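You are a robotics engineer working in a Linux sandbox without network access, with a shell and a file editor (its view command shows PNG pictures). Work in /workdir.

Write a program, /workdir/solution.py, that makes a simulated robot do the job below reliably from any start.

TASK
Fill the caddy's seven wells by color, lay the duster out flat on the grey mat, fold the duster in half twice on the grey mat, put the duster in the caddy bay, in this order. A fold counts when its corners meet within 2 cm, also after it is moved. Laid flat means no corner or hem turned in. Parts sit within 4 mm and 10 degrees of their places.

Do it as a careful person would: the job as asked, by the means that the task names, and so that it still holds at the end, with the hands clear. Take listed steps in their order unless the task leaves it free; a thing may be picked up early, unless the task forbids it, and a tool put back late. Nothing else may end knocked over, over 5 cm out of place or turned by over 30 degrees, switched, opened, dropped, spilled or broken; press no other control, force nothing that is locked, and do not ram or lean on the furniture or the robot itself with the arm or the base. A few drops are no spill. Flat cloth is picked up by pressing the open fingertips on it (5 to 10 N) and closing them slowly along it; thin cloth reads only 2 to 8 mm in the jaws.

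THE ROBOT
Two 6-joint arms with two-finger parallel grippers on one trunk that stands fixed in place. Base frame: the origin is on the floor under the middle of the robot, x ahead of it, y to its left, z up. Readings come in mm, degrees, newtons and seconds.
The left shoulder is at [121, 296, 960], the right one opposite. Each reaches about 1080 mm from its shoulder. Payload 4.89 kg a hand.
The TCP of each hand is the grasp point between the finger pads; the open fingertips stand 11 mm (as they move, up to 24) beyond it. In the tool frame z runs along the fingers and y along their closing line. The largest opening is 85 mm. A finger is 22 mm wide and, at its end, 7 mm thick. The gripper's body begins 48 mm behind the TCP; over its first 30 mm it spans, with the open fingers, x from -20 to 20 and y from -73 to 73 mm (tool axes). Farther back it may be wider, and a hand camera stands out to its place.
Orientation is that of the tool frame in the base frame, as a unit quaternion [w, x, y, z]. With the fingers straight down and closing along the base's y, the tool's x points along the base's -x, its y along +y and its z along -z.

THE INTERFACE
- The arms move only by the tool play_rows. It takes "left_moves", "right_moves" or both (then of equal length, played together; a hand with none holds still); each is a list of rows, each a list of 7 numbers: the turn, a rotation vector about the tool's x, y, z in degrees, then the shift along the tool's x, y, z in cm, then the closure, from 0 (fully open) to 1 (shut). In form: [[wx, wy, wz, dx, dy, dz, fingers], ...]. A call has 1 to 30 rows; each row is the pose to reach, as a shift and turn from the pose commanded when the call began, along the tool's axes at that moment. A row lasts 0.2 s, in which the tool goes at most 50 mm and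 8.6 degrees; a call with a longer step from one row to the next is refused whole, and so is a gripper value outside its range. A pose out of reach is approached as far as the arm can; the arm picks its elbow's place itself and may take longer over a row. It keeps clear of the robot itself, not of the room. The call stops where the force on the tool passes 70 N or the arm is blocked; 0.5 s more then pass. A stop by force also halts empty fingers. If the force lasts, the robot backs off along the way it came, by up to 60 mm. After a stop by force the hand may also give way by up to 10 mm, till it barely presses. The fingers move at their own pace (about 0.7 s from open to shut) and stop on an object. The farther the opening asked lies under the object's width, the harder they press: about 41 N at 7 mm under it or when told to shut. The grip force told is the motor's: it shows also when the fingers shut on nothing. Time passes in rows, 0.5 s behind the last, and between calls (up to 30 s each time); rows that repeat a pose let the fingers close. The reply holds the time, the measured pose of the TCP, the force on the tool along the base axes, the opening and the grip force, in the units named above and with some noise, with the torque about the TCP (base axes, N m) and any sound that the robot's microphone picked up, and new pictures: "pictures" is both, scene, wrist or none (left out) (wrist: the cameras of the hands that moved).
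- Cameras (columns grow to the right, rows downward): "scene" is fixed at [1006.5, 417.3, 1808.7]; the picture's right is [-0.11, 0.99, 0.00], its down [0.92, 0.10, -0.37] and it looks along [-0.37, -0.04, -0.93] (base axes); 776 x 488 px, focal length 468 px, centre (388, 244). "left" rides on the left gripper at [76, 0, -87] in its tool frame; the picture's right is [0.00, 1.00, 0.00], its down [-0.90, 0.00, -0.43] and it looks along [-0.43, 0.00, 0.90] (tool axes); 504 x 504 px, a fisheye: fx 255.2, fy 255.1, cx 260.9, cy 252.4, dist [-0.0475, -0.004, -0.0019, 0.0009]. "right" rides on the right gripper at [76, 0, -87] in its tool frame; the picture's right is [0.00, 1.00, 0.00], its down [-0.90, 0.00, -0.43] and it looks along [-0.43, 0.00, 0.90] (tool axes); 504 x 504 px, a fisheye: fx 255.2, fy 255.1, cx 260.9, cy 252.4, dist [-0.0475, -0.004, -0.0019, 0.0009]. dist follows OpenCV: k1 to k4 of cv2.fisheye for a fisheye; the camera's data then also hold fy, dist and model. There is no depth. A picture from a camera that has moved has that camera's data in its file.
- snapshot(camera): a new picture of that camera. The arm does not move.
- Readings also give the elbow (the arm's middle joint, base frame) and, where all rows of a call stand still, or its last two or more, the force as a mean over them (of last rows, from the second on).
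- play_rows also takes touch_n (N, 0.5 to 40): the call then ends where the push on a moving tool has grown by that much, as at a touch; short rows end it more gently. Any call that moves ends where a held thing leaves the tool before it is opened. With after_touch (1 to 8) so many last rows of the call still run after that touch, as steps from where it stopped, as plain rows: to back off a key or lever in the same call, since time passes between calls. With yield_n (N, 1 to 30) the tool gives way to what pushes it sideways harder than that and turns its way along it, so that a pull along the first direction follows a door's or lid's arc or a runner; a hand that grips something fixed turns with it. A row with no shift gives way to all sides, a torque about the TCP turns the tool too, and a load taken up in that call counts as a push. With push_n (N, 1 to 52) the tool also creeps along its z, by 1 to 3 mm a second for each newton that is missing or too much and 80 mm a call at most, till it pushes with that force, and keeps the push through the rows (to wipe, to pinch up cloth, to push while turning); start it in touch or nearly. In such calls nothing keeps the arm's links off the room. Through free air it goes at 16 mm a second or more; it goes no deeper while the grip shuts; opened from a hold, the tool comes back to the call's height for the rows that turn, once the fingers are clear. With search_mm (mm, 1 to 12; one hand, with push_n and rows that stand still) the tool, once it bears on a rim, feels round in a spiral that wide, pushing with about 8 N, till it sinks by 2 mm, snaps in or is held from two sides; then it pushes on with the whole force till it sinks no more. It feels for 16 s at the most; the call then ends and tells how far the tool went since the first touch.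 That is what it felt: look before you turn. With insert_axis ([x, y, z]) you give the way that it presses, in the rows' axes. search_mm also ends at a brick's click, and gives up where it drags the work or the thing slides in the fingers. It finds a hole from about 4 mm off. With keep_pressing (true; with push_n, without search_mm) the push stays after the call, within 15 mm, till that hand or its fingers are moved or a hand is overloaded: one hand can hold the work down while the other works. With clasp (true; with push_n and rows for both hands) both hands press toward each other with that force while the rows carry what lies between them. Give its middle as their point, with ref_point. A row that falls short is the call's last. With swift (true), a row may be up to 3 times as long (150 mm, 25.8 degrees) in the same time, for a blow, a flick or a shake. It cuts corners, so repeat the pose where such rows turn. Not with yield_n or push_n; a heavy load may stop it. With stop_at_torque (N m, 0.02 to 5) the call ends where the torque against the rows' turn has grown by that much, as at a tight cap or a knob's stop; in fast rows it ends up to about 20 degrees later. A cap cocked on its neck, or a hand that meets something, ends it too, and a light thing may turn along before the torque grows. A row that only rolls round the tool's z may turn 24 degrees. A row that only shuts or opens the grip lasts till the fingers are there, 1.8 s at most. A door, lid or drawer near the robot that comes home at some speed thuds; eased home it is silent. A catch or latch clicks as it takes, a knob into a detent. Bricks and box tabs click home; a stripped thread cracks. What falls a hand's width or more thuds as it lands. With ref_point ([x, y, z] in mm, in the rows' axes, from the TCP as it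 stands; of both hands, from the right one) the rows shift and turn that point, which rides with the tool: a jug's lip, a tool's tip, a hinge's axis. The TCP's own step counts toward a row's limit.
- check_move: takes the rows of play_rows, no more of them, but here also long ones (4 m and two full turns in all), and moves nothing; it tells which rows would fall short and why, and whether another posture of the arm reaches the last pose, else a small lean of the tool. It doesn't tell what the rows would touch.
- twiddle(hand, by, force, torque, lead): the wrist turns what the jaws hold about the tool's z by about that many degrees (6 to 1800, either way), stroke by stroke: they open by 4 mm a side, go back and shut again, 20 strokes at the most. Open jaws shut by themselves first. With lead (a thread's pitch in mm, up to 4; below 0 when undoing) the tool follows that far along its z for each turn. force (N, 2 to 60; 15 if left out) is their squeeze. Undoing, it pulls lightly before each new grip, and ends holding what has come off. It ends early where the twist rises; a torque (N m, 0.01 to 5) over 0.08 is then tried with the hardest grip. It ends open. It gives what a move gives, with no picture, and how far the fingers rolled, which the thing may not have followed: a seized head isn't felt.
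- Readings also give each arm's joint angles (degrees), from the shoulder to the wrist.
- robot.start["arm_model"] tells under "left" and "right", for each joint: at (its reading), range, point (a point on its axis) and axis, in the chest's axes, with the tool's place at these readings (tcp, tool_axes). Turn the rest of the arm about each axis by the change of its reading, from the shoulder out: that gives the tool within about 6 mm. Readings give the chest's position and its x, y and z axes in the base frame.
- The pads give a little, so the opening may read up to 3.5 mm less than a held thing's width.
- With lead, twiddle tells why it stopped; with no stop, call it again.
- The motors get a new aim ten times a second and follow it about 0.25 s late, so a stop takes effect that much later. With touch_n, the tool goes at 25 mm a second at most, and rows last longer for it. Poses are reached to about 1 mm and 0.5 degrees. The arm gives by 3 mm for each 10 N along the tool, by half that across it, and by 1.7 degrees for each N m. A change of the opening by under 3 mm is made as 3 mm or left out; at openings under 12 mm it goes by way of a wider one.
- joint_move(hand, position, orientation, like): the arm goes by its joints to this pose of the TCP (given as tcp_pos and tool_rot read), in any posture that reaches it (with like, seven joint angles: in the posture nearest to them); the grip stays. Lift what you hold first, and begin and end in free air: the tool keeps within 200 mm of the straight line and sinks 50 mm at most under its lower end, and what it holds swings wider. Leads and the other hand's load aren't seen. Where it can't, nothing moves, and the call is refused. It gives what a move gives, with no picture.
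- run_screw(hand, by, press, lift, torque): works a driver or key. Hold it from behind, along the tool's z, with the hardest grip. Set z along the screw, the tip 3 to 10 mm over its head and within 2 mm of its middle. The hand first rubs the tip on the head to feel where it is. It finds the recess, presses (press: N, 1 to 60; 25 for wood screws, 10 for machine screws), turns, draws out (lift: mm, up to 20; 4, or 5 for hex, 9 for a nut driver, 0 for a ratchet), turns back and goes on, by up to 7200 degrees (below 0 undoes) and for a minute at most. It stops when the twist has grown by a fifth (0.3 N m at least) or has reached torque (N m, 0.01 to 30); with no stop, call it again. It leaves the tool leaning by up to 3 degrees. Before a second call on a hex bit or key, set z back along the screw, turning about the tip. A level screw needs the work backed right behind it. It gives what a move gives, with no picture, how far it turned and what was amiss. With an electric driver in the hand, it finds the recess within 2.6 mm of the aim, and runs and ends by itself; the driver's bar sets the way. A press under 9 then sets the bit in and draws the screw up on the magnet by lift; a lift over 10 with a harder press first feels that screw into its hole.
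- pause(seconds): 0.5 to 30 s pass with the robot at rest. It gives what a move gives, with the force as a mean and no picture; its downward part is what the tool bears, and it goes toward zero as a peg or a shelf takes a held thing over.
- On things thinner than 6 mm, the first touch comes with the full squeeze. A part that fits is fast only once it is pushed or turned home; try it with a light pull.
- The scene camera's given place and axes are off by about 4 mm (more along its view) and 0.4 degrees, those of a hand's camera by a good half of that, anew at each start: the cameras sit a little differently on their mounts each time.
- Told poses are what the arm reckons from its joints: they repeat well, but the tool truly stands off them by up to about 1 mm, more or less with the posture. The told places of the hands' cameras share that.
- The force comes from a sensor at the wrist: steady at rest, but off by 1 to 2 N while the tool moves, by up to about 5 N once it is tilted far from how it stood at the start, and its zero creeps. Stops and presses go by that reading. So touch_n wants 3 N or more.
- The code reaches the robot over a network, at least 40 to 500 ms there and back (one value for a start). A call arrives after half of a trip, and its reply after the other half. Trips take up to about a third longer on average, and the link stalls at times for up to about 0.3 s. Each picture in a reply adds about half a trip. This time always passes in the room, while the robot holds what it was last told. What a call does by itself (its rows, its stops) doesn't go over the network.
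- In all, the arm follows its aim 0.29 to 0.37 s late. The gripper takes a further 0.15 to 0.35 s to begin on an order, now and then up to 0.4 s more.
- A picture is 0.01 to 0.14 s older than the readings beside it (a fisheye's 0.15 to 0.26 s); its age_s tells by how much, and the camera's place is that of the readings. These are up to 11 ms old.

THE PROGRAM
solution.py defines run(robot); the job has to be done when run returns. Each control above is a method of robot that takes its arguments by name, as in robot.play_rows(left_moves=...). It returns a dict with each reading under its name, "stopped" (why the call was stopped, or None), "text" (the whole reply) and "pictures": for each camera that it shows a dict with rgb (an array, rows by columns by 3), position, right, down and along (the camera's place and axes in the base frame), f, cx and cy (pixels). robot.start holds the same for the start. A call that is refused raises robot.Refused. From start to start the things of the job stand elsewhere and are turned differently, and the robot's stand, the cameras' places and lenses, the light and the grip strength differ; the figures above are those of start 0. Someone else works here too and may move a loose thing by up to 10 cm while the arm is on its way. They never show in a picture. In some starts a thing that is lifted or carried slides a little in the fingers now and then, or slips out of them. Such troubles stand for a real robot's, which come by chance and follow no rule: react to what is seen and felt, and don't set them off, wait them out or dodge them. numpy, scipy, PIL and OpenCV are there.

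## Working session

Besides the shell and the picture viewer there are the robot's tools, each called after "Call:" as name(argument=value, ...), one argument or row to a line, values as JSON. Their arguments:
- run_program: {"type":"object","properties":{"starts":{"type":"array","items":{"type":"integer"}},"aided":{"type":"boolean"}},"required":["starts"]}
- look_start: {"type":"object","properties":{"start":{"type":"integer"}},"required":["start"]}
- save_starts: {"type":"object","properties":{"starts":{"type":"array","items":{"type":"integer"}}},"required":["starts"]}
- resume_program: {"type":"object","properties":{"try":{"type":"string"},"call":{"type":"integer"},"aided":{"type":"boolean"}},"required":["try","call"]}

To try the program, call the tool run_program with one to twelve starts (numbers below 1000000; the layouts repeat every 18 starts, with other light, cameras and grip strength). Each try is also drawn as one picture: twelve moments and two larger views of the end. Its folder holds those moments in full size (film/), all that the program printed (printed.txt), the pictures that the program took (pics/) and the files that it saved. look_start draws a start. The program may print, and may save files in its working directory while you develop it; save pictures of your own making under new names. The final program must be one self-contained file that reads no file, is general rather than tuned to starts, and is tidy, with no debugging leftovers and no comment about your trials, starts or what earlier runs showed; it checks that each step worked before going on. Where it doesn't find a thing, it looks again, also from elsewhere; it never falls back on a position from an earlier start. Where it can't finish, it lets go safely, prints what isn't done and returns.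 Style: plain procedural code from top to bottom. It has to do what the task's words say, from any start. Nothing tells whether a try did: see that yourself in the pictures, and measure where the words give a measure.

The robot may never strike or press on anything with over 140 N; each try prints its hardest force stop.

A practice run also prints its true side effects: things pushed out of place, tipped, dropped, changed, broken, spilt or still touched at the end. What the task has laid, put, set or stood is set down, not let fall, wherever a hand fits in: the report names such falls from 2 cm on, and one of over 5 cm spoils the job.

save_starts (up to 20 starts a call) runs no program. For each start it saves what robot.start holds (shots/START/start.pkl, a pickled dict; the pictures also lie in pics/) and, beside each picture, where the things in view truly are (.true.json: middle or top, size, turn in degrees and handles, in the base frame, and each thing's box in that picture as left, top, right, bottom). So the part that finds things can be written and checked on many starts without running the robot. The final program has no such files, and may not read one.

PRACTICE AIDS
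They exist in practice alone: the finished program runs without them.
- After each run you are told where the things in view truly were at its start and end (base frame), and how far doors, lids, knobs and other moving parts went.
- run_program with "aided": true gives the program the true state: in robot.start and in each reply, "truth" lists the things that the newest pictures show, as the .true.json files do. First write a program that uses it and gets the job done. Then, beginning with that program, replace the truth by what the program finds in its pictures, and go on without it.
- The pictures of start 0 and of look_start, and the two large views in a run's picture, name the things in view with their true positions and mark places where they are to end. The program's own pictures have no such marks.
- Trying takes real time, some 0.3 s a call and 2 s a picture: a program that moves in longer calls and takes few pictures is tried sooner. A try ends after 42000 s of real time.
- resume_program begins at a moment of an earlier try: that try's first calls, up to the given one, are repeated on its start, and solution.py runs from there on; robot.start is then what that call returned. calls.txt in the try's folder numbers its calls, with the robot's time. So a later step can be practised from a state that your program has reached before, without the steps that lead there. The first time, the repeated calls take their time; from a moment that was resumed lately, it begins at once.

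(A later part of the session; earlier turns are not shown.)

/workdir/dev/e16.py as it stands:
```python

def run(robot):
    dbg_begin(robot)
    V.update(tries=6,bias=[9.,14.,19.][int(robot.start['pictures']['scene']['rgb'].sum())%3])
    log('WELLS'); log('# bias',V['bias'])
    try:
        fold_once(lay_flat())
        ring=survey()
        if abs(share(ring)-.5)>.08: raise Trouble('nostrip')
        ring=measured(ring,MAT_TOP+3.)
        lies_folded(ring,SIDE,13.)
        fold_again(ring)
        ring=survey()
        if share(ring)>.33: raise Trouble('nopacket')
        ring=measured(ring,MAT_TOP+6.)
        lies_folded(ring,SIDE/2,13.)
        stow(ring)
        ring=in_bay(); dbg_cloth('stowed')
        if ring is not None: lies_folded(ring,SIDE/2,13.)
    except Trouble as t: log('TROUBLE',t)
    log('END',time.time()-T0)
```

View /workdir/my/a.png

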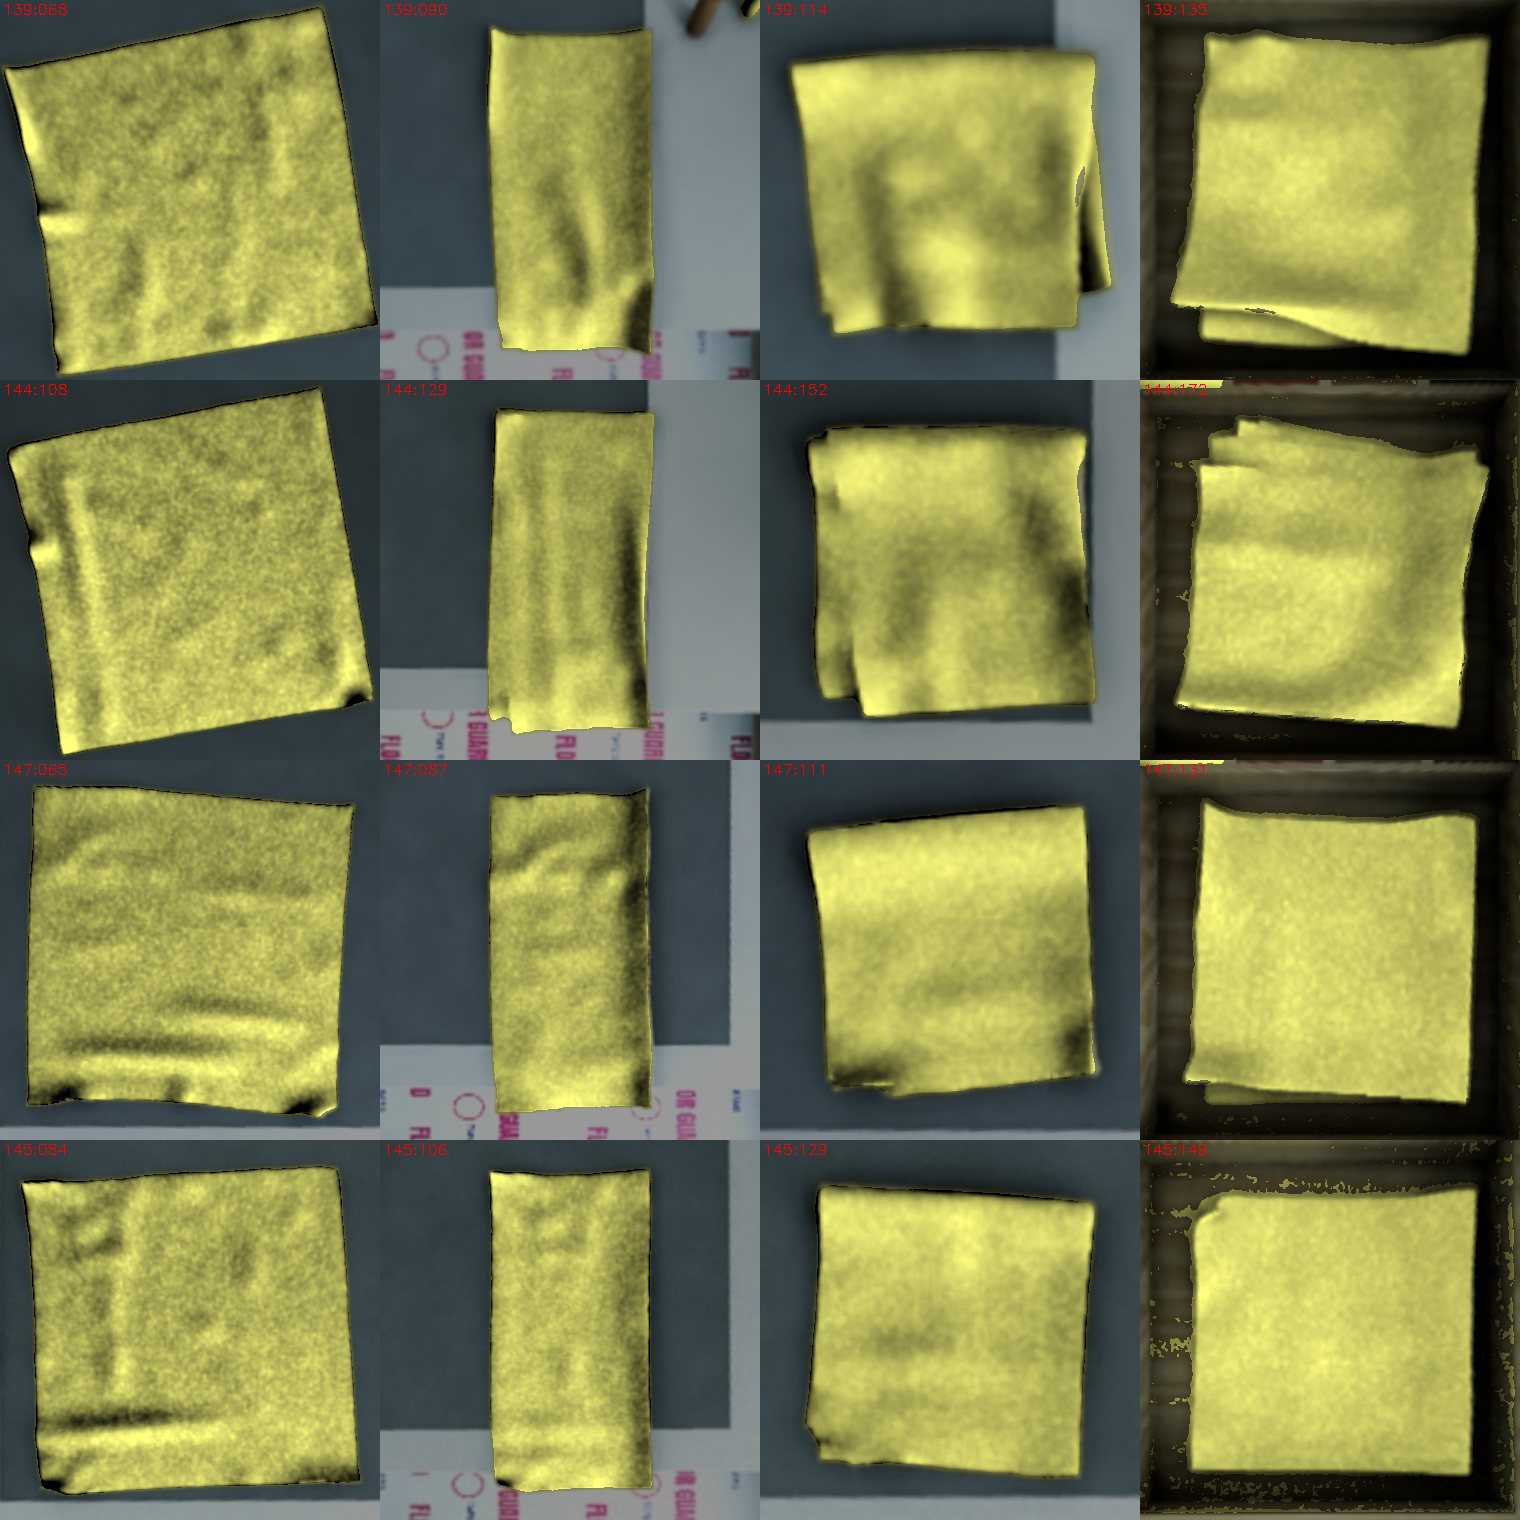

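```bash
cd /workdir/dev; wc -l core.py kin.py see.py parts.py cloth.py main.py dbg.py e16.py; cat mk.sh mv.sh; cat core.py
```

```text
  156 core.py
   95 kin.py
  130 see.py
  426 parts.py
  721 cloth.py
   61 main.py
   45 dbg.py
   21 e16.py
 1655 total
cd /workdir/dev; cat core.py kin.py see.py parts.py cloth.py "$@" > ../solution.py; python3 -m py_compile ../solution.py
# mv.sh exp.py 'k=v,...' : build with variant
cd /workdir/dev; sed "s/@V@/$2/" $1 > e.py; sh mk.sh dbg.py e.py
import itertools

import cv2
import numpy as np
from scipy import ndimage
from scipy.optimize import least_squares, linear_sum_assignment
from scipy.spatial.transform import Rotation

HANDS = ('left', 'right')
UP = np.array([0.0, 0.0, 1.0])
LENS = np.array([76.0, 0.0, -87.0])        # hand camera, tool frame
TABLE, MAT_TOP = 720.0, 722.0
MAT_HALF = np.array([200.0, 220.0])
WALLS = np.array([715.0, 345.0])           # at the bench's end and behind it, from the mat's middle
ARM_RADIUS = 65.0
HAND_BULK = np.array([[85.0, 0.0, -92.0], [0.0, 62.0, -58.0], [0.0, -62.0, -58.0]])

S = {}                                     # robot, newest readings and what has been found


class Trouble(Exception):
    """A step that can't be finished."""


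# ---------------------------------------------------------------- geometry

def unit(v):
    v = np.asarray(v, float)
    return v / (np.linalg.norm(v) + 1e-12)


def dist(a, b):
    return np.linalg.norm(np.asarray(a)[..., :2] - np.asarray(b)[..., :2], axis=-1)


def at(xy, z):
    return np.array([xy[0], xy[1], z], float)


def heading(deg):
    return np.array([np.cos(np.radians(deg)), np.sin(np.radians(deg))])


def bearing(v):
    return float(np.degrees(np.arctan2(v[1], v[0])))


def wrap(deg):
    return (deg + 180.0) % 360.0 - 180.0


def axes(deg):
    """Rows: the x and y directions of a frame turned by `deg`."""
    return np.array([heading(deg), heading(deg + 90.0)])


def turn(axis, deg):
    x, y, z = unit(axis)
    K = np.array([[0.0, -z, y], [z, 0.0, -x], [-y, x, 0.0]])
    return np.eye(3) + np.sin(np.radians(deg)) * K + (1.0 - np.cos(np.radians(deg))) * K @ K


def tool_rot(yaw, tilt=0.0):
    """Fingers down, camera behind them as seen along `yaw`, fingertips swung forward by `tilt`."""
    return turn(UP, yaw) @ turn([0, 1, 0], 180.0 - tilt)


def reach_rot(yaw, tilt):
    """Fingertips swung toward `yaw` by `tilt`, with the camera above them."""
    return tool_rot(yaw + 180.0, -tilt)


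# ---------------------------------------------------------------- readings and moves, in the bench's frame

def to_bench(p):
    return S['bench'] @ (np.asarray(p, float) - S['origin'])


def note(reply):
    S['now'].update({k: v for k, v in reply.items() if k != 'pictures'})
    return reply


def pose(hand):
    w, x, y, z = S['now'][hand + '_tool_rot']
    return to_bench(S['now'][hand + '_tcp_pos']), S['bench'] @ Rotation.from_quat([x, y, z, w]).as_matrix()


def width(hand):
    return S['now'][hand + '_grip_width']


def force(hand):
    return S['bench'] @ S['now'][hand + '_force']


def closure(opening):
    return float(np.clip(1.0 - opening / 85.0, 0.0, 1.0))


def finger_length(opening):
    """How far the fingertips stand beyond the TCP."""
    return float(np.interp(opening, [0, 20, 42, 60, 85], [23.5, 23.3, 21.8, 18.5, 10.7]))


def sample(hand, stops, speed):
    """Poses and openings, one for each row, along straight legs through `stops` (place, rotation, opening, rows)."""
    p, R = pose(hand)
    w = S['opening'][hand]
    rows = []
    for stop in stops:
        q, Q, v, n = (old if new is None else new for old, new in zip((p, R, w, 1), (*stop, None, None, None)))
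        spin = Rotation.from_matrix(R.T @ Q).as_rotvec()
        n = int(np.ceil(max(n, np.linalg.norm(q - p) / (0.2 * speed), np.degrees(np.linalg.norm(spin)) / 8.0)))
        rows += [(p + t * (q - p), R @ Rotation.from_rotvec(t * spin).as_matrix(), w + t * (v - w)) for t in np.arange(1, n + 1) / n]
        p, R, w = q, Q, v
    return rows


def play(tracks, **options):
    """Plays the rows of one or both hands; tells whether they all ran."""
    n = max(len(track) for track in tracks.values())
    for first in range(0, n, 30):
        moves = {}
        for hand, track in tracks.items():
            p, R = pose(hand)
            rows = (track + [track[-1]] * n)[first:min(first + 30, n)]
            moves[hand + '_moves'] = [[*np.degrees(Rotation.from_matrix(R.T @ Q).as_rotvec()).tolist(), *(R.T @ (q - p) / 10).tolist(), closure(w)]
                                      for q, Q, w in rows]
            S['opening'][hand] = rows[-1][2]
        reply = note(S['robot'].play_rows(**moves, **options))
        if reply['stopped'] or 'short by' in reply['text']:
            if not options: log('SHORT', (reply['stopped'] or '')[:70], [l[-130:] for l in reply['text'].split('\n') if 'short by' in l]) #DBG
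            return False
    return True


def move(hand, *stops, speed=220.0, **options):
    return play({hand: sample(hand, stops, speed)}, **options)


def placed(pic):
    """A picture with its camera's place and axes in the bench's frame."""
    return {**pic, 'position': to_bench(pic['position']), **{k: S['bench'] @ pic[k] for k in ('right', 'down', 'along')}}


def snap(camera):
    pic = placed(note(S['robot'].snapshot(camera=camera))['pictures'][camera])
    pic['position'] = pic['position'] + S['lens_shift'][camera] @ [pic['right'], pic['down'], pic['along']]
    return pic


def begin(robot):
    S.update(robot=robot, now=dict(robot.start), origin=np.zeros(3), bench=np.eye(3), arms=read_arms(robot.start))
    S['opening'] = {hand: width(hand) for hand in HANDS}
    S['lens_shift'] = {camera: np.zeros(3) for camera in (*HANDS, 'scene')}
```

```bash
cd /workdir/dev; cat kin.py see.py
```

```text
def read_arms(start):
    """Link lengths of both arms, from the arm model."""
    arms = {}
    for hand, model in start['arm_model'].items():
        pts = np.array(model['point']) + start['chest position']
        n = np.array(model['axis'][1])
        flat = lambda v: np.linalg.norm(v - (v @ n) * n)
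        along = np.array(model['axis'][5])
        tool_z = np.array(model['axis'][6])
        wrist = pts[5] + ((pts[6] - pts[5]) @ along) * along
        arms[hand] = dict(base=pts[0], side=(wrist - pts[0]) @ n, upper=flat(pts[3] - pts[1]), fore=flat(pts[4] - pts[3]),
                          neck=flat(wrist - pts[4]), hand=abs((np.array(model['tcp']) + start['chest position'] - wrist) @ tool_z))
    return arms


def posture(hand, p, R):
    """Spare reach (mm), roll of the last joint (degrees) and the arm's joints as points, elbow up."""
    arm = S['arms'][hand]
    base = to_bench(arm['base'])
    wrist = p - arm['hand'] * R[:, 2]
    d = wrist - base
    phi = np.arctan2(d[1], d[0]) - np.arcsin(np.clip(arm['side'] / np.hypot(d[0], d[1]), -1, 1))
    out, n = np.array([np.cos(phi), np.sin(phi), 0.0]), np.array([-np.sin(phi), np.cos(phi), 0.0])
    u = unit(np.cross(R[:, 2], n))
    e = wrist - arm['neck'] * u - base
    r, h = e @ out, e[2]
    span = np.hypot(r, h)
    a, b = arm['upper'], arm['fore']
    rise = np.arctan2(h, r) + np.arccos(np.clip((a * a + span * span - b * b) / (2 * a * span), -1, 1))
    elbow = base + a * (np.cos(rise) * out + np.sin(rise) * UP)
    roll = np.degrees(np.arctan2(R[:, 1] @ -u, R[:, 0] @ -u))
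    return a + b - span, roll, [base, elbow, base + r * out + h * UP, wrist - arm['neck'] * u, wrist, p]


def travel(hand, p, R, opening=None, speed=240.0):
    """To a pose through free air, round the arm's own shoulder, rolling the way that the last joint allows."""
    p0, R0 = pose(hand)
    r0, r1 = posture(hand, p0, R0)[1], posture(hand, p, R)[1]
    outward = lambda q, z: at(q - S['arms'][hand]['hand'] * z - shoulder(hand), 0.0)
    nearest = min(380.0, *(np.linalg.norm(outward(q, Q[:, 2])) for q, Q in ((p0, R0), (p, R))))
    n = int(max(abs(r1 - r0) / 24.0, dist(p, p0) / 144.0)) + 1
    stops = []
    for t in np.arange(1, n) / n:
        q, z = p0 + t * (p - p0), unit(R0[:, 2] + t * (R[:, 2] - R0[:, 2]))
        q += max(nearest - np.linalg.norm(outward(q, z)), 0.0) * unit(outward(q, z))
        y = unit(np.cross(z, [1.0, 0.0, 0.0]))
        Q = np.column_stack([np.cross(y, z), y, z])
        stops.append((q, Q @ turn(UP, posture(hand, q, Q)[1] - r0 - t * (r1 - r0)), opening))
    return move(hand, *stops, (p, R, opening), speed=speed)


def margin(hand, p, R):
    """How far (mm) a pose stays from the arm's limits and from the walls."""
    spare, roll, joints = posture(hand, p, R)
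    arm = np.array(joints[1:5])[:, :2] + ARM_RADIUS
    bulk = (p + HAND_BULK @ R.T)[:, :2] + 22.0
    return min(spare - 6.0, 2.0 * (169.0 - abs(roll)), np.min(WALLS - arm), np.min(WALLS - bulk))


def shoulder(hand):
    return to_bench(S['arms'][hand]['base'])


def park(hand, wider=0.0):
    """Draws a hand back from the bench, out of the other's way and of the scene camera's view."""
    yaw = wider + (130.0 if hand == 'left' else 90.0)
    p = at(shoulder(hand)[:2] + 420.0 * heading(yaw), 1050.0)
    if np.linalg.norm(pose(hand)[0] - p) > 20.0:
        travel(hand, p, tool_rot(yaw))


def look(hand):
    move(hand, (None, None, None, 1))
    return snap(hand)


def look_from(hand, spot, height, opening=None):
    """A picture of the hand's camera from about this place, the camera above the fingers."""
    ahead = bearing(spot[:2] - shoulder(hand)[:2])
    side = 1.0 if posture(hand, *pose(hand))[1] > -90.0 else -1.0
    options = []
    for short in (0.0, 60.0, 120.0, 200.0):
        for tilt in (12.0, 24.0):
            for yaw in ahead + np.arange(-90.0, 91.0, 10.0):
                R = reach_rot(yaw, tilt)
                p = at(spot[:2] - (0.25 * (height - TABLE) + short) * heading(yaw), height) - R @ LENS
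                roll = posture(hand, p, R)[1]
                if margin(hand, p, R) > 0:
                    options.append((short + tilt + abs(yaw - ahead) / 3 + 40 * (roll * side < 0), p, R))
    if not options:
        raise Trouble('a place on the bench is out of sight')
    travel(hand, *min(options, key=lambda o: o[0])[1:], opening)
    return look(hand)


def project(pic, points):
    """Pixels of points given in the base frame."""
    d = np.asarray(points, float) - pic['position']
    x, y, z = d @ pic['right'], d @ pic['down'], d @ pic['along']
    if pic.get('model') == 'fisheye':
        r = np.hypot(x, y) + 1e-9
        t = np.arctan2(r, z)
        k = np.polyval([*pic['dist'][::-1], 1.0], t * t) * t / r
        k = np.where(t < 1.08, k, 1e3)
    else:
        k = 1.0 / np.maximum(z, 1e-3)
    return np.stack([pic['cx'] + pic['f'] * k * x, pic['cy'] + pic.get('fy', pic['f']) * k * y], -1)


def colours(pic, xy, z):
    """What the picture shows at a grid of places at height z; NaN out of view."""
    uv = project(pic, np.dstack([xy, np.broadcast_to(z, xy.shape[:2])])).astype(np.float32)
    return cv2.remap(pic['rgb'].astype(np.float32), uv[..., 0], uv[..., 1], cv2.INTER_LINEAR, borderValue=(np.nan,) * 3)


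def tone(rgb):
    return np.log(rgb + 25.0)


def fit_ring(pic, centre, z, radius, slack=3.0):
    """Centre, radius and edge share of the round edge nearest to a guess."""
    centre = np.array(centre[:2], float)
    rays = heading(np.arange(0, 360, 5.0)).T
    for reach in (slack, 1.5):
        radii = radius + np.arange(-reach - 0.5, reach + 0.6, 0.125)
        patch = np.nan_to_num(np.sqrt(colours(pic, centre + rays[:, None] * radii[None, :, None], z)))
        edge = np.linalg.norm(patch[:, 8:] - patch[:, :-8], axis=2)
        edge = cv2.GaussianBlur(edge, (7, 1), 1.5)
        found, strength = radii[4:-4][edge.argmax(1)], edge.max(1)
        A = np.column_stack([rays, np.ones(len(rays))])
        trust = np.minimum(strength / 1.0, 1.0)
        fit = np.array([0.0, 0.0, np.median(found)])
        for scale in (reach, 1.0, 0.5, 0.3, 0.3, 0.3):
            w = trust / (1 + ((A @ fit - found) / scale) ** 2) + 1e-6
            fit = np.linalg.lstsq(A * w[:, None], found * w, rcond=None)[0]
        centre, radius = centre + fit[:2], fit[2]
    return centre, radius, float(np.mean((abs(A @ fit - found) < 0.6) & (strength > 0.25)))


def plan_grid(centre, half, step, yaw=0.0):
    """Places of a top view's pixels: columns along the frame's x, rows along its y."""
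    xs, ys = (np.arange(-round(h / step), round(h / step) + 1) * step for h in half)
    return np.asarray(centre[:2], float) + np.dstack(np.meshgrid(xs, ys)) @ axes(yaw)


def contrast(image, blur):
    """Light and dark against the surroundings, from -1 to 1; 0 out of view."""
    grey = tone(image.mean(2))
    seen = np.isfinite(grey).astype(np.float32)
    grey = np.nan_to_num(grey)
    around = cv2.GaussianBlur(grey, (0, 0), blur) / (cv2.GaussianBlur(seen, (0, 0), blur) + 1e-6)
    return (np.tanh((grey - around) / 0.15) * seen).astype(np.float32)


def best_match(field, grid, pattern, yaws):
    """Score, place and turn at which a pattern fits a top view best."""
    side = int(np.hypot(*pattern.shape)) // 2
    middle = (np.array(pattern.shape[::-1]) - 1) / 2
    best = (-1.0, None, None)
    for yaw in yaws:
        A = axes(yaw).T
        turned = cv2.warpAffine(pattern, np.column_stack([A, side - A @ middle]), (2 * side + 1, 2 * side + 1))
        score = cv2.filter2D(field, -1, turned, borderType=cv2.BORDER_CONSTANT) / np.sum(pattern ** 2)
        spot = np.unravel_index(score.argmax(), score.shape)
        best = max(best, (float(score[spot]), grid[spot], float(yaw)), key=lambda b: b[0])
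    return best


def mat_edges(pic, centre, yaw, slack):
    """Points on the mat's outline near a guess of it, with the outward direction there."""
    along = np.linspace(-0.9, 0.9, 30)
    sides = np.array([[1.0, 0.0], [0.0, 1.0], [-1.0, 0.0], [0.0, -1.0]])
    spots = np.concatenate([(side + along[:, None] * side[::-1]) * MAT_HALF for side in sides]) @ axes(yaw) + centre
    outward = np.repeat(sides, len(along), axis=0)
    steps = np.arange(-slack - 3, slack + 3.1, 0.5)
    strip = colours(pic, spots[:, None] + (outward @ axes(yaw))[:, None] * steps[None, :, None], MAT_TOP).mean(2)
    rise = cv2.GaussianBlur(np.nan_to_num(strip[:, 12:] - strip[:, :-12]), (9, 1), 2.0)
    good = (rise.max(1) > 25) & np.isfinite(strip).all(1)
    return (spots + outward @ axes(yaw) * steps[6:-6][rise.argmax(1)][:, None])[good], outward[good]


def fit_mat(pic, centre, yaw):
    """The mat's middle and turn from its outline, and the share of the outline that fits."""
    for slack in (14.0, 6.0):
        points, outward = mat_edges(pic, centre, yaw, slack)
        if len(points) < 20:
            return centre, yaw, 0.0
        miss = lambda v: np.sum((points - v[:2]) @ axes(v[2]).T * outward, 1) - abs(outward) @ MAT_HALF * v[3]
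        fit = least_squares(miss, [*centre, yaw, 1.0], loss='cauchy', f_scale=1.5).x
        centre, yaw = fit[:2], fit[2]
    return centre, yaw, np.sum(abs(miss(fit)) < 2.5) / 120


def find_mat(pic):
    grid = plan_grid((750.0, 150.0), (600.0, 800.0), 6.0)
    drawn = np.where((abs(plan_grid((0, 0), MAT_HALF + 36, 6.0)) < MAT_HALF).all(2), 60.0, 160.0)
    _, centre, yaw = best_match(contrast(colours(pic, grid, MAT_TOP), 3.0), grid, contrast(drawn[..., None], 3.0), np.arange(0, 180, 3))
    return fit_mat(pic, centre, yaw if heading(yaw + 90.0) @ centre > 0 else yaw - 180.0)


def without_hand(pic):
    """A hand camera's picture with the rows that show the fingers blanked."""
    rgb = pic['rgb'].astype(np.float32)
    rgb[int(pic['cy']) + 14:] = np.nan
    return {**pic, 'rgb': rgb}


def true_up(hand, pic):
    """Corrects the hand camera's sideways place by the seam between the shut fingers."""
    p, R = pose(hand)
    across, along = np.meshgrid(np.arange(-12.0, 12.0, 0.1), np.arange(-2.0, 16.0))
    points = p + np.dstack([np.full_like(across, 11.0), across, along]) @ R.T
    profile = ndimage.gaussian_filter1d(tone(colours(pic, points[..., :2], points[..., 2])).mean((0, 2)), 3.0)
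    dip = np.minimum(profile[:-50], profile[50:]) - profile[25:-25]
    if dip.max() > 0.12:
        S['lens_shift'][hand][0] -= across[0, 25 + dip.argmax()]
    log('true_up', hand, dip.max().round(2), S['lens_shift']) #DBG


def colour_gap(a, b, shade=0.4):
    """Difference of two tones, in which light and shade count by this share only."""
    d = a - b
    return np.linalg.norm(d - (1.0 - shade) * d.mean(-1, keepdims=True), axis=-1)
```

```bash
cd /workdir/dev; sed -n 1,380p cloth.py
```

```text
# ---------------------------------------------------------------- seeing the duster

SIDE = 298.0                               # of the flat duster
EDGE = -260.0                              # of the bench, from the mat's middle
OVERHANG = 15.0                            # lets the fingers take the duster by its faces
PIN = 30.0                                 # from a fold to the finger that holds the cloth down beside it
NEAREST_PINCH = 385.0                      # to a shoulder: a folded arm doesn't press evenly


def yellowness(rgb):
    return np.nan_to_num((rgb[..., :2].min(-1) - rgb[..., 2]) / (rgb[..., :2].max(-1) + 20.0))


def disc(radius):
    return cv2.getStructuringElement(cv2.MORPH_ELLIPSE, (2 * radius + 1, 2 * radius + 1))


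def duster_outline(pic, z=MAT_TOP + 2.0):
    """Points 1 mm apart round the largest strongly yellow patch of the bench, counter-clockwise; None if there is none."""
    grid = plan_grid((130.0, 10.0), (560.0, 330.0), 1.0)
    yellow = cv2.GaussianBlur(yellowness(colours(pic, grid, z)), (0, 0), 1.0)
    if np.sum(yellow > 0.36) < 1500:
        return None
    level = np.percentile(yellow[yellow > 0.36], 75)
    core = cv2.morphologyEx(np.uint8(yellow > 0.66 * level), cv2.MORPH_OPEN, disc(2))
    mask = cv2.morphologyEx(cv2.dilate(core, disc(4)) & (yellow > 0.42 * level), cv2.MORPH_CLOSE, disc(2))
    rings = cv2.findContours(mask, cv2.RETR_EXTERNAL, cv2.CHAIN_APPROX_NONE)[0]
    if not rings:
        return None
    column, row = max(rings, key=cv2.contourArea)[::-1, 0].T
    ring = ndimage.gaussian_filter1d(grid[row, column], 1.5, axis=0, mode='wrap')
    run = np.cumsum(dist(ring, np.roll(ring, 1, 0)))
    return np.column_stack([np.interp(np.arange(run[-1]), run, c, period=run[-1]) for c in ring.T])


def share(ring):
    """How much of the flat duster an outline covers."""
    return cv2.contourArea(np.float32(ring)) / SIDE ** 2


def cross(a, b):
    return a[..., 0] * b[..., 1] - a[..., 1] * b[..., 0]


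def stretch(ring, first, last):
    return np.roll(ring, -first, 0)[:(last - first) % len(ring) + 1]


def line_through(points):
    along, spot = cv2.fitLine(np.float32(points), cv2.DIST_HUBER, 1.0, 0.01, 0.01).reshape(2, 2).astype(float)
    return spot, along * np.sign(along @ (points[-1] - points[0]) + 1e-9)


def meeting(a, b):
    return a[0] + a[1] * cross(b[0] - a[0], b[1]) / (cross(a[1], b[1]) + 1e-9)


def four_corners(ring):
    """Where the four sides of a roughly square-cornered outline meet, counter-clockwise."""
    marks = np.sort(cv2.convexHull(np.float32(ring[::4]), returnPoints=False)[:, 0]) * 4
    hull = ring[marks]
    spans = cross(hull[None, :, None] - hull[:, None, None], hull[None, None, :] - hull[:, None, None])
    i, j = np.unravel_index((spans.max(2) - spans.min(2)).argmax(), spans.shape[:2])
    marks = np.sort(marks[[i, spans[i, j].argmin(), j, spans[i, j].argmax()]])
    sides = [stretch(ring, a, b) for a, b in zip(marks, np.roll(marks, -1))]
    lines = [line_through(side[len(side) // 12:len(side) - len(side) // 12]) for side in sides]
    return np.array([meeting(lines[k - 1], lines[k]) for k in range(4)])


def side_lengths(ring):
    quad = four_corners(ring)
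    return dist(quad, np.roll(quad, -1, 0))


def likely_corners(ring):
    """Points of an outline that may be corners of the cloth: how unlike one each is, its index, and the directions of its two hems."""
    onward, back = (np.roll(ring, -step, 0) - ring for step in (30, -30))
    angle = np.degrees(np.arctan2(cross(onward, back), np.sum(onward * back, 1))) % 360.0
    found = []
    for k in np.flatnonzero((ndimage.minimum_filter1d(angle, 61, mode='wrap') == angle) & (angle < 135.0)):
        hems = stretch(ring, k + 10, k + 70), stretch(ring, k - 70, k - 10)[::-1]
        lines = [line_through(hem) for hem in hems]
        bent = sum(abs(cross(hem - spot, along)).max() for hem, (spot, along) in zip(hems, lines))
        skew = abs(wrap(bearing(lines[1][1]) - bearing(lines[0][1]) - 90.0))
        found.append((min(bent / 5.0, 2.0) + skew / 15.0 + min(dist(meeting(*lines), ring[k]) / 15.0, 1.5), k, lines[0][1], lines[1][1]))
    return found


def hem_at(pic, spot, outward, reach=30.0):
    """Where the yellow ends on a line through `spot`."""
    grid = plan_grid(spot, (reach, 8.0), 0.5, bearing(outward))
    profile = yellowness(colours(pic, grid, MAT_TOP + 1.0)).mean(0)
    return grid[16, np.convolve(profile, [-1, -1, -1, -1, 0, 1, 1, 1, 1], 'valid').argmax() + 4]


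def survey():
    """The duster's outline with both hands drawn back."""
    for hand in HANDS + HANDS:
        park(hand)
    ring = duster_outline(snap('scene'))
    dbg_cloth('survey') #DBG
    for spot in [(0.0, -60.0), (300.0, -60.0), (0.0, 160.0), (300.0, 160.0)]:
        if ring is not None and share(ring) > 0.08:
            return ring
        ring = duster_outline(without_hand(look_from(S['lead'], np.array(spot), 1090.0, 0.0)))
        park(S['lead'])
    raise Trouble('the duster is not to be seen')


def view_over(centre, yaw, height):
    """A picture from above, taken along `yaw`, which makes it truest across that line."""
    hand, aside = S['lead'], 0.2 * (height - TABLE)
    views = [(at(centre + side * aside * heading(a), height) - rot(a, 8.0) @ LENS, rot(a, 8.0))
             for side, rot in ((-1.0, reach_rot), (1.0, tool_rot)) for a in (yaw, yaw + 180.0)]
    views = [view for view in views if margin(hand, *view) > 0.0]
    if views:
        travel(hand, *views[0], 0.0)
    return without_hand(look(hand) if views else look_from(hand, centre, height, 0.0))


# ---------------------------------------------------------------- planning for one or both hands

def tip_pose(tip, R, opening=0.0):
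    """The TCP's place with the fingertips over `tip` and their lowest edge at its height."""
    return tip - finger_length(opening) * R[:, 2] + 11.0 * abs(R[2, 0]) * UP


def arm_gap(poses):
    """The least gap between the two arms, taken as chains of balls."""
    chains = []
    for hand, (p, R) in poses.items():
        base, elbow, fore, neck, wrist, _ = posture(hand, p, R)[2]
        side, flange = neck - fore, p - 110.0 * R[:, 2]
        links = [(base + side, elbow + side, 70.0), (elbow, fore, 50.0), (neck, wrist, 50.0), (wrist, flange, 50.0), (flange, p, 30.0), (flange, p + R @ LENS, 30.0)]
        chains.append(np.concatenate([np.linspace([*a, radius], [*b, radius], 12) for a, b, radius in links]))
    a, b = chains[0][:, None], chains[-1]
    return np.min(np.linalg.norm(a[..., :3] - b[:, :3], axis=2) - a[..., 3] - b[:, 3]) if len(chains) > 1 else np.inf


def reaching(hand, tip, R, opening=0.0):
    """TCP and rotation that bring the fingertips to `tip`, swung outward as far as the reach asks for, and that swing
    (degrees; infinite if none does). Near the bench both fingertips stay at one height."""
    height, outward = tip[2] - MAT_TOP, np.cross(at(tip - shoulder(hand), 0.0), UP)
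    pivots = [R[:, 1] * np.sign(R[:, 1] @ outward + 1e-9)] * int(height < 20.0) + [outward] * int(height > 10.0)
    for axis, swing in itertools.product(pivots, range(0, 58, 3)):
        Q = turn(axis, swing) @ R
        if min(margin(hand, tip_pose(tip + rise * UP, Q), Q) for rise in (0.0, 70.0 * (height < 20.0))) > 6.0:
            return tip_pose(tip, Q, opening), Q, swing
    return tip_pose(tip, R, opening), R, np.inf


def splayed(tip, yaw, other):
    """The tool's rotation along `yaw`, leaning away from the other hand's fingertips where they are close."""
    return tool_rot(yaw, np.clip((240.0 - dist(tip, other)) / 5.0, 0.0, 22.0) * np.sign(heading(yaw) @ (other - tip)[:2]))


def plan_ways(ways):
    """Fingertip places and rotations along each hand's way, a list of places and closing directions that begins with the pinch;
    None if the arms can't go there."""
    choices = []
    for (hand, way), other in zip(ways.items(), reversed(ways.values())):
        choices.append([])
        for side in (90.0, -90.0):
            track = [(tip, splayed(tip, closing + side, near)) for (tip, closing), (near, _) in zip(way, other)]
            poses = [reaching(hand, *stop) for stop in track]
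            swings, rolls = np.array([(swing, posture(hand, p, R)[1]) for p, R, swing in poses]).T
            if swings.max() < np.inf and np.all(abs(np.diff(rolls)) < 150.0) and dist(way[0][0], shoulder(hand)) > NEAREST_PINCH:
                above = poses[0][0] + 70.0 * UP, poses[0][1]
                choices[-1].append((swings.max() + 2 * swings[0] + abs(rolls).max() / 10, track, [above] + [stop[:2] for stop in poses]))
    for combination in sorted(itertools.product(*choices), key=lambda c: sum(choice[0] for choice in c)):
        if all(arm_gap(dict(zip(ways, poses))) > 12.0 for poses in zip(*[choice[2] for choice in combination])):
            return dict(zip(ways, [choice[1] for choice in combination]))
    return None


def bar_ways(grips, route):
    """Ways for two hands that hold the ends of a line of cloth. `grips` gives each hand's pinch as place and closing direction,
    `route` the line's middle, height, bearing from the left hand to the right, and length."""
    ways = {}
    for hand, sign in zip(HANDS, (-0.5, 0.5)):
        xy, closing = grips[hand]
        ways[hand] = [(at(xy, MAT_TOP), closing)]
        across = 90.0 * round(wrap(closing - route[0][2]) / 90.0)
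        ways[hand] += [(at(middle + sign * length * heading(yaw), MAT_TOP + z), yaw + across) for middle, z, yaw, length in route]
    return ways


def swung(grips, height, start, yaw):
    """A route that lifts a line of cloth to this height and takes it, turning, to a new place."""
    line = grips['right'][0] - grips['left'][0]
    middle, length = (grips['right'][0] + grips['left'][0]) / 2, np.linalg.norm(line)
    turning = wrap(yaw - bearing(line))
    steps = [(0.0, 60.0), (0.25, height), (0.5, height), (0.75, height), (1.0, height)]
    return [(middle + t * (start - middle), z, bearing(line) + t * turning, length) for t, z in steps]


# ---------------------------------------------------------------- handling cloth

def together(*legs, speed=150.0, **options):
    """Moves hands in step. Each leg gives, by hand, (place, rotation, opening) and the least number of rows."""
    now = {hand: (*pose(hand), S['opening'][hand]) for stops, _ in legs for hand in stops}
    tracks = {hand: [] for hand in now}
    for stops, rows in legs:
        for hand, old in now.items():
            now[hand] = p, R, _ = [a if b is None else b for a, b in zip(old, (*stops.get(hand, ()), None, None, None))]
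            rows = max(rows, np.linalg.norm(p - old[0]) / (0.2 * speed), np.degrees(Rotation.from_matrix(old[1].T @ R).magnitude()) / 8.0)
        for hand in now:
            tracks[hand].append((*now[hand], np.ceil(rows)))
    return play({hand: sample(hand, track, speed) for hand, track in tracks.items()}, **options)


def shifted(hands, shift):
    return {hand: (pose(hand)[0] + shift,) for hand in hands}


def opened(hands, opening):
    return {hand: (None, None, opening) for hand in hands}


def has_cloth(hands):
    return all(width(hand) > 0.8 for hand in hands)


def press(grips, opening, push=7.5, floor=MAT_TOP):
    """Sets the open fingertips on the cloth, at a place and with a rotation for each hand."""
    over = lambda z: {hand: (tip_pose(at(xy, floor + z), R, opening), R, opening) for hand, (xy, R) in grips.items()}
    together((over(22.0), 2), (over(7.0), 3))
    together((opened(grips, opening), 7), push_n=push)


def gather(hands, push=7.5):
    """Closes the pressed fingers slowly along the cloth and eases off."""
    if not together((opened(hands, 0.0), 9), ({}, 2), push_n=push) and 'force' not in (S['now']['stopped'] or ''):
        log('  GATHER CUT', S['now']['text'][:400].replace('\n', ' '), [S['now'][h + '_joint angles'] for h in hands]) #DBG
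        together((opened(hands, 0.0), 1), ({}, 3), push_n=push)
    log('  gathered', [(round(force(hand)[2], 1), width(hand)) for hand in hands], S['now']['stopped'] or '') #DBG
    together((shifted(hands, 6.0 * UP), 2), ({}, 2))
    return has_cloth(hands)


def follow(tracks, first, last=None, speed=130.0):
    """Takes the held cloth along a part of the planned tracks, keeping each hand as far off its track as it is now.
    Tells whether the cloth is still in the fingers."""
    off = {hand: track[first - 1][1].T @ at(fingertips(hand) - track[first - 1][0], 0.0) for hand, track in tracks.items()}
    legs = [({hand: reaching(hand, tip + at(R @ off[hand], 0.0), R)[:2] for hand, (tip, R) in zip(tracks, stops)}, 1) for stops in zip(*tracks.values())]
    arrived = together(*legs[first:last], speed=speed)
    if not arrived: log('LOST', [width(hand) for hand in HANDS]) #DBG
    return has_cloth(tracks) and (arrived or together(legs[first:last][-1], speed=speed) or has_cloth(tracks))


def fingertips(hand):
    p, R = pose(hand)
    return p + finger_length(S['opening'][hand]) * R[:, 2]


def rise_clear(hands):
    """Lifts the empty hands off the bench, drawing the right one aside where the arms would meet."""
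    together((shifted(hands, 26.0 * UP), 3))
    (p, R), left = pose('right'), pose('left')
    if arm_gap({'left': left, 'right': (p + 70.0 * UP, R)}) < 25.0:
        aside = [p + at(120.0 * heading(yaw), 15.0) for yaw in range(0, 360, 30)]
        move('right', (max(aside, key=lambda q: min(arm_gap({'left': left, 'right': (q, R)}), 3.0 * margin('right', q, R))), R))
    together((shifted(hands, 35.0 * UP), 2))


def let_go(hands, opening=30.0):
    """Lays down whatever still hangs from the hands, opens and rises."""
    laden = [hand for hand in hands if S['opening'][hand] == 0.0 and has_cloth([hand]) and fingertips(hand)[2] > MAT_TOP + 50.0]
    if len(laden) == 1:
        hand, tip = laden[0], fingertips(laden[0])
        park(HANDS[hand == 'left'])
        move(hand, reaching(hand, at([-90.0 if tip[0] > 40.0 else 170.0, -120.0], MAT_TOP + 20.0), pose(hand)[1])[:2], speed=130.0)
    elif laden:
        together((shifted(laden, (MAT_TOP + 25.0 - min(fingertips(hand)[2] for hand in laden)) * UP), 1), speed=130.0)
    hands = laden or hands
    together((opened(hands, opening), 3), ({}, 2))
    rise_clear(hands)


def iron(strokes):
    """Holds the cloth down with one fingertip while the other slides outward over it, turning out what is turned in.
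    `strokes` gives, by hand, the place that is held, the outward direction and the tool's rotation."""
    spread = lambda opening, z: {hand: (tip_pose(at(held + opening / 2 * outward, z[hand]), R, opening), R, opening) for hand, (held, outward, R) in strokes.items()}
    together((spread(14.0, dict.fromkeys(strokes, MAT_TOP + 35.0)), 2))
    press({hand: (held + 7.0 * outward, R) for hand, (held, outward, R) in strokes.items()}, 14.0, 6.0)
    level = {hand: fingertips(hand)[2] - 11.0 * abs(R[2, 0]) for hand, (_, _, R) in strokes.items()}
    together(*[(spread(opening, level), 1) for opening in np.linspace(18.0, 85.0, 17)], ({}, 2), push_n=6.0)
    log('  ironed', [(force(h).round().tolist(), width(h)) for h in strokes], S['now']['stopped'] or '') #DBG
    together((shifted(strokes, 8.0 * UP), 2), (shifted(strokes, 40.0 * UP), 1))


def level_spot(xy, R, opening, inward):
    """The nearest place inward where both fingertips stand on one side of the mat's edge."""
    for spot in xy + np.arange(0.0, 45.0, 3.0)[:, None] * inward:
        first, second = ((abs(spot + side * (opening / 2 + 3.0) * R[:2, 1]) < MAT_HALF).all() for side in (-1.0, 1.0))
        if first == second:
            return spot
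    return xy


def arrive(poses):
    """Brings the hands to their poses one after the other; where the arms would meet on the way, in the other order."""
    for first in (S['lead'], *HANDS):
        order = sorted(poses, key=lambda hand: hand != first)
        if all(travel(hand, *poses[hand]) for hand in order):
            return True
        for hand in order[::-1] + order:
            park(hand)
    return False


def hover(tracks, opening):
    """Brings the hands over the pinches that their tracks begin with."""
    rotation = {hand: reaching(hand, *track[0])[1] for hand, track in tracks.items()}
    return arrive({hand: (tip_pose(tracks[hand][0][0] + 70.0 * UP, R), R, opening) for hand, R in rotation.items()})


def pinch_corners(tracks, corners, opening):
    """Looks at each corner from close above, corrects the aim by what it sees, and pinches."""
    if not hover(tracks, 85.0):
        return False
    grips = {}
    for hand, (corner, inward) in corners.items():
        ring, R = duster_outline(look(hand)), reaching(hand, *tracks[hand][0])[1]
        near = [] if ring is None else ring[dist(ring, corner) < 28.0]
        if len(near) < 20:
            return False
        seen = near[np.argmin(near @ inward)]
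        log('  corner', hand, corner, seen - corner) #DBG
        grips[hand] = level_spot(tracks[hand][0][0][:2] + seen - corner, R, opening, inward), R
    press(grips, opening)
    return gather(list(grips))


# ---------------------------------------------------------------- laying the duster flat

def room_to_pinch(xy):
    """Whether the open fingers find the bench here, clear of the caddy."""
    return not over_caddy(xy, 45.0) and xy[1] > EDGE + 22.0


def tip_grips(ring, toward):
    """Pinches at the likely corners of an outline, those farthest along `toward` first: the corner with its inward direction,
    and the pinch's place with its closing direction."""
    grips = []
    for _, k, onward, back in sorted(likely_corners(ring), key=lambda c: c[0] - ring[c[1]] @ toward):
        for hem, across in itertools.permutations(sorted((onward, back), key=lambda along: -along @ toward)):
            grips.append(((ring[k], unit(onward + back)), (ring[k] + 31.0 * hem + 13.0 * across, bearing(hem))))
    return [grip for grip in grips if room_to_pinch(grip[1][0])]


def drag_by_corner(grips, goal, ahead, stops):
    """Takes the duster by the first corner in reach and draws it along `ahead` to the goal.
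    `stops` are places on the way, as their distances before the goal and their heights."""
    hand = S['lead']
    for (held, (xy, closing)), turning in itertools.product(grips, (1.0, 0.5, 0.0)):
        trailing = closing + turning * wrap(bearing(-ahead) - bearing(held[1]))
        way = [(at(xy, MAT_TOP), closing), (at(xy + 25.0 * ahead, MAT_TOP + 60.0), closing)]
        way += [(at(goal - short * ahead, MAT_TOP + z), trailing) for short, z in (*stops, (30.0, 65.0), (-5.0, 35.0), (0.0, 18.0))]
        tracks = plan_ways({hand: way})
        if tracks:
            log('drag', held[0], round(closing), stops[0]) #DBG
            if pinch_corners(tracks, {hand: held}, 45.0):
                follow(tracks, 1)
            let_go([hand], 45.0)
            return


def drag_onto_mat(ring):
    """Draws the duster low across the mat by one corner, which opens it out behind."""
    goal = np.array([-140.0, -10.0])
    ahead = unit(goal - ring.mean(0))
    drag_by_corner(tip_grips(ring, ahead / 40.0), goal, ahead, [(0.65 * dist(ring, goal).min(), 70.0)])


def lift_from_bay():
    """Takes the duster back to the mat by whatever lies in the middle of the bay."""
    hand, bay = S['lead'], on_caddy(BAY)
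```

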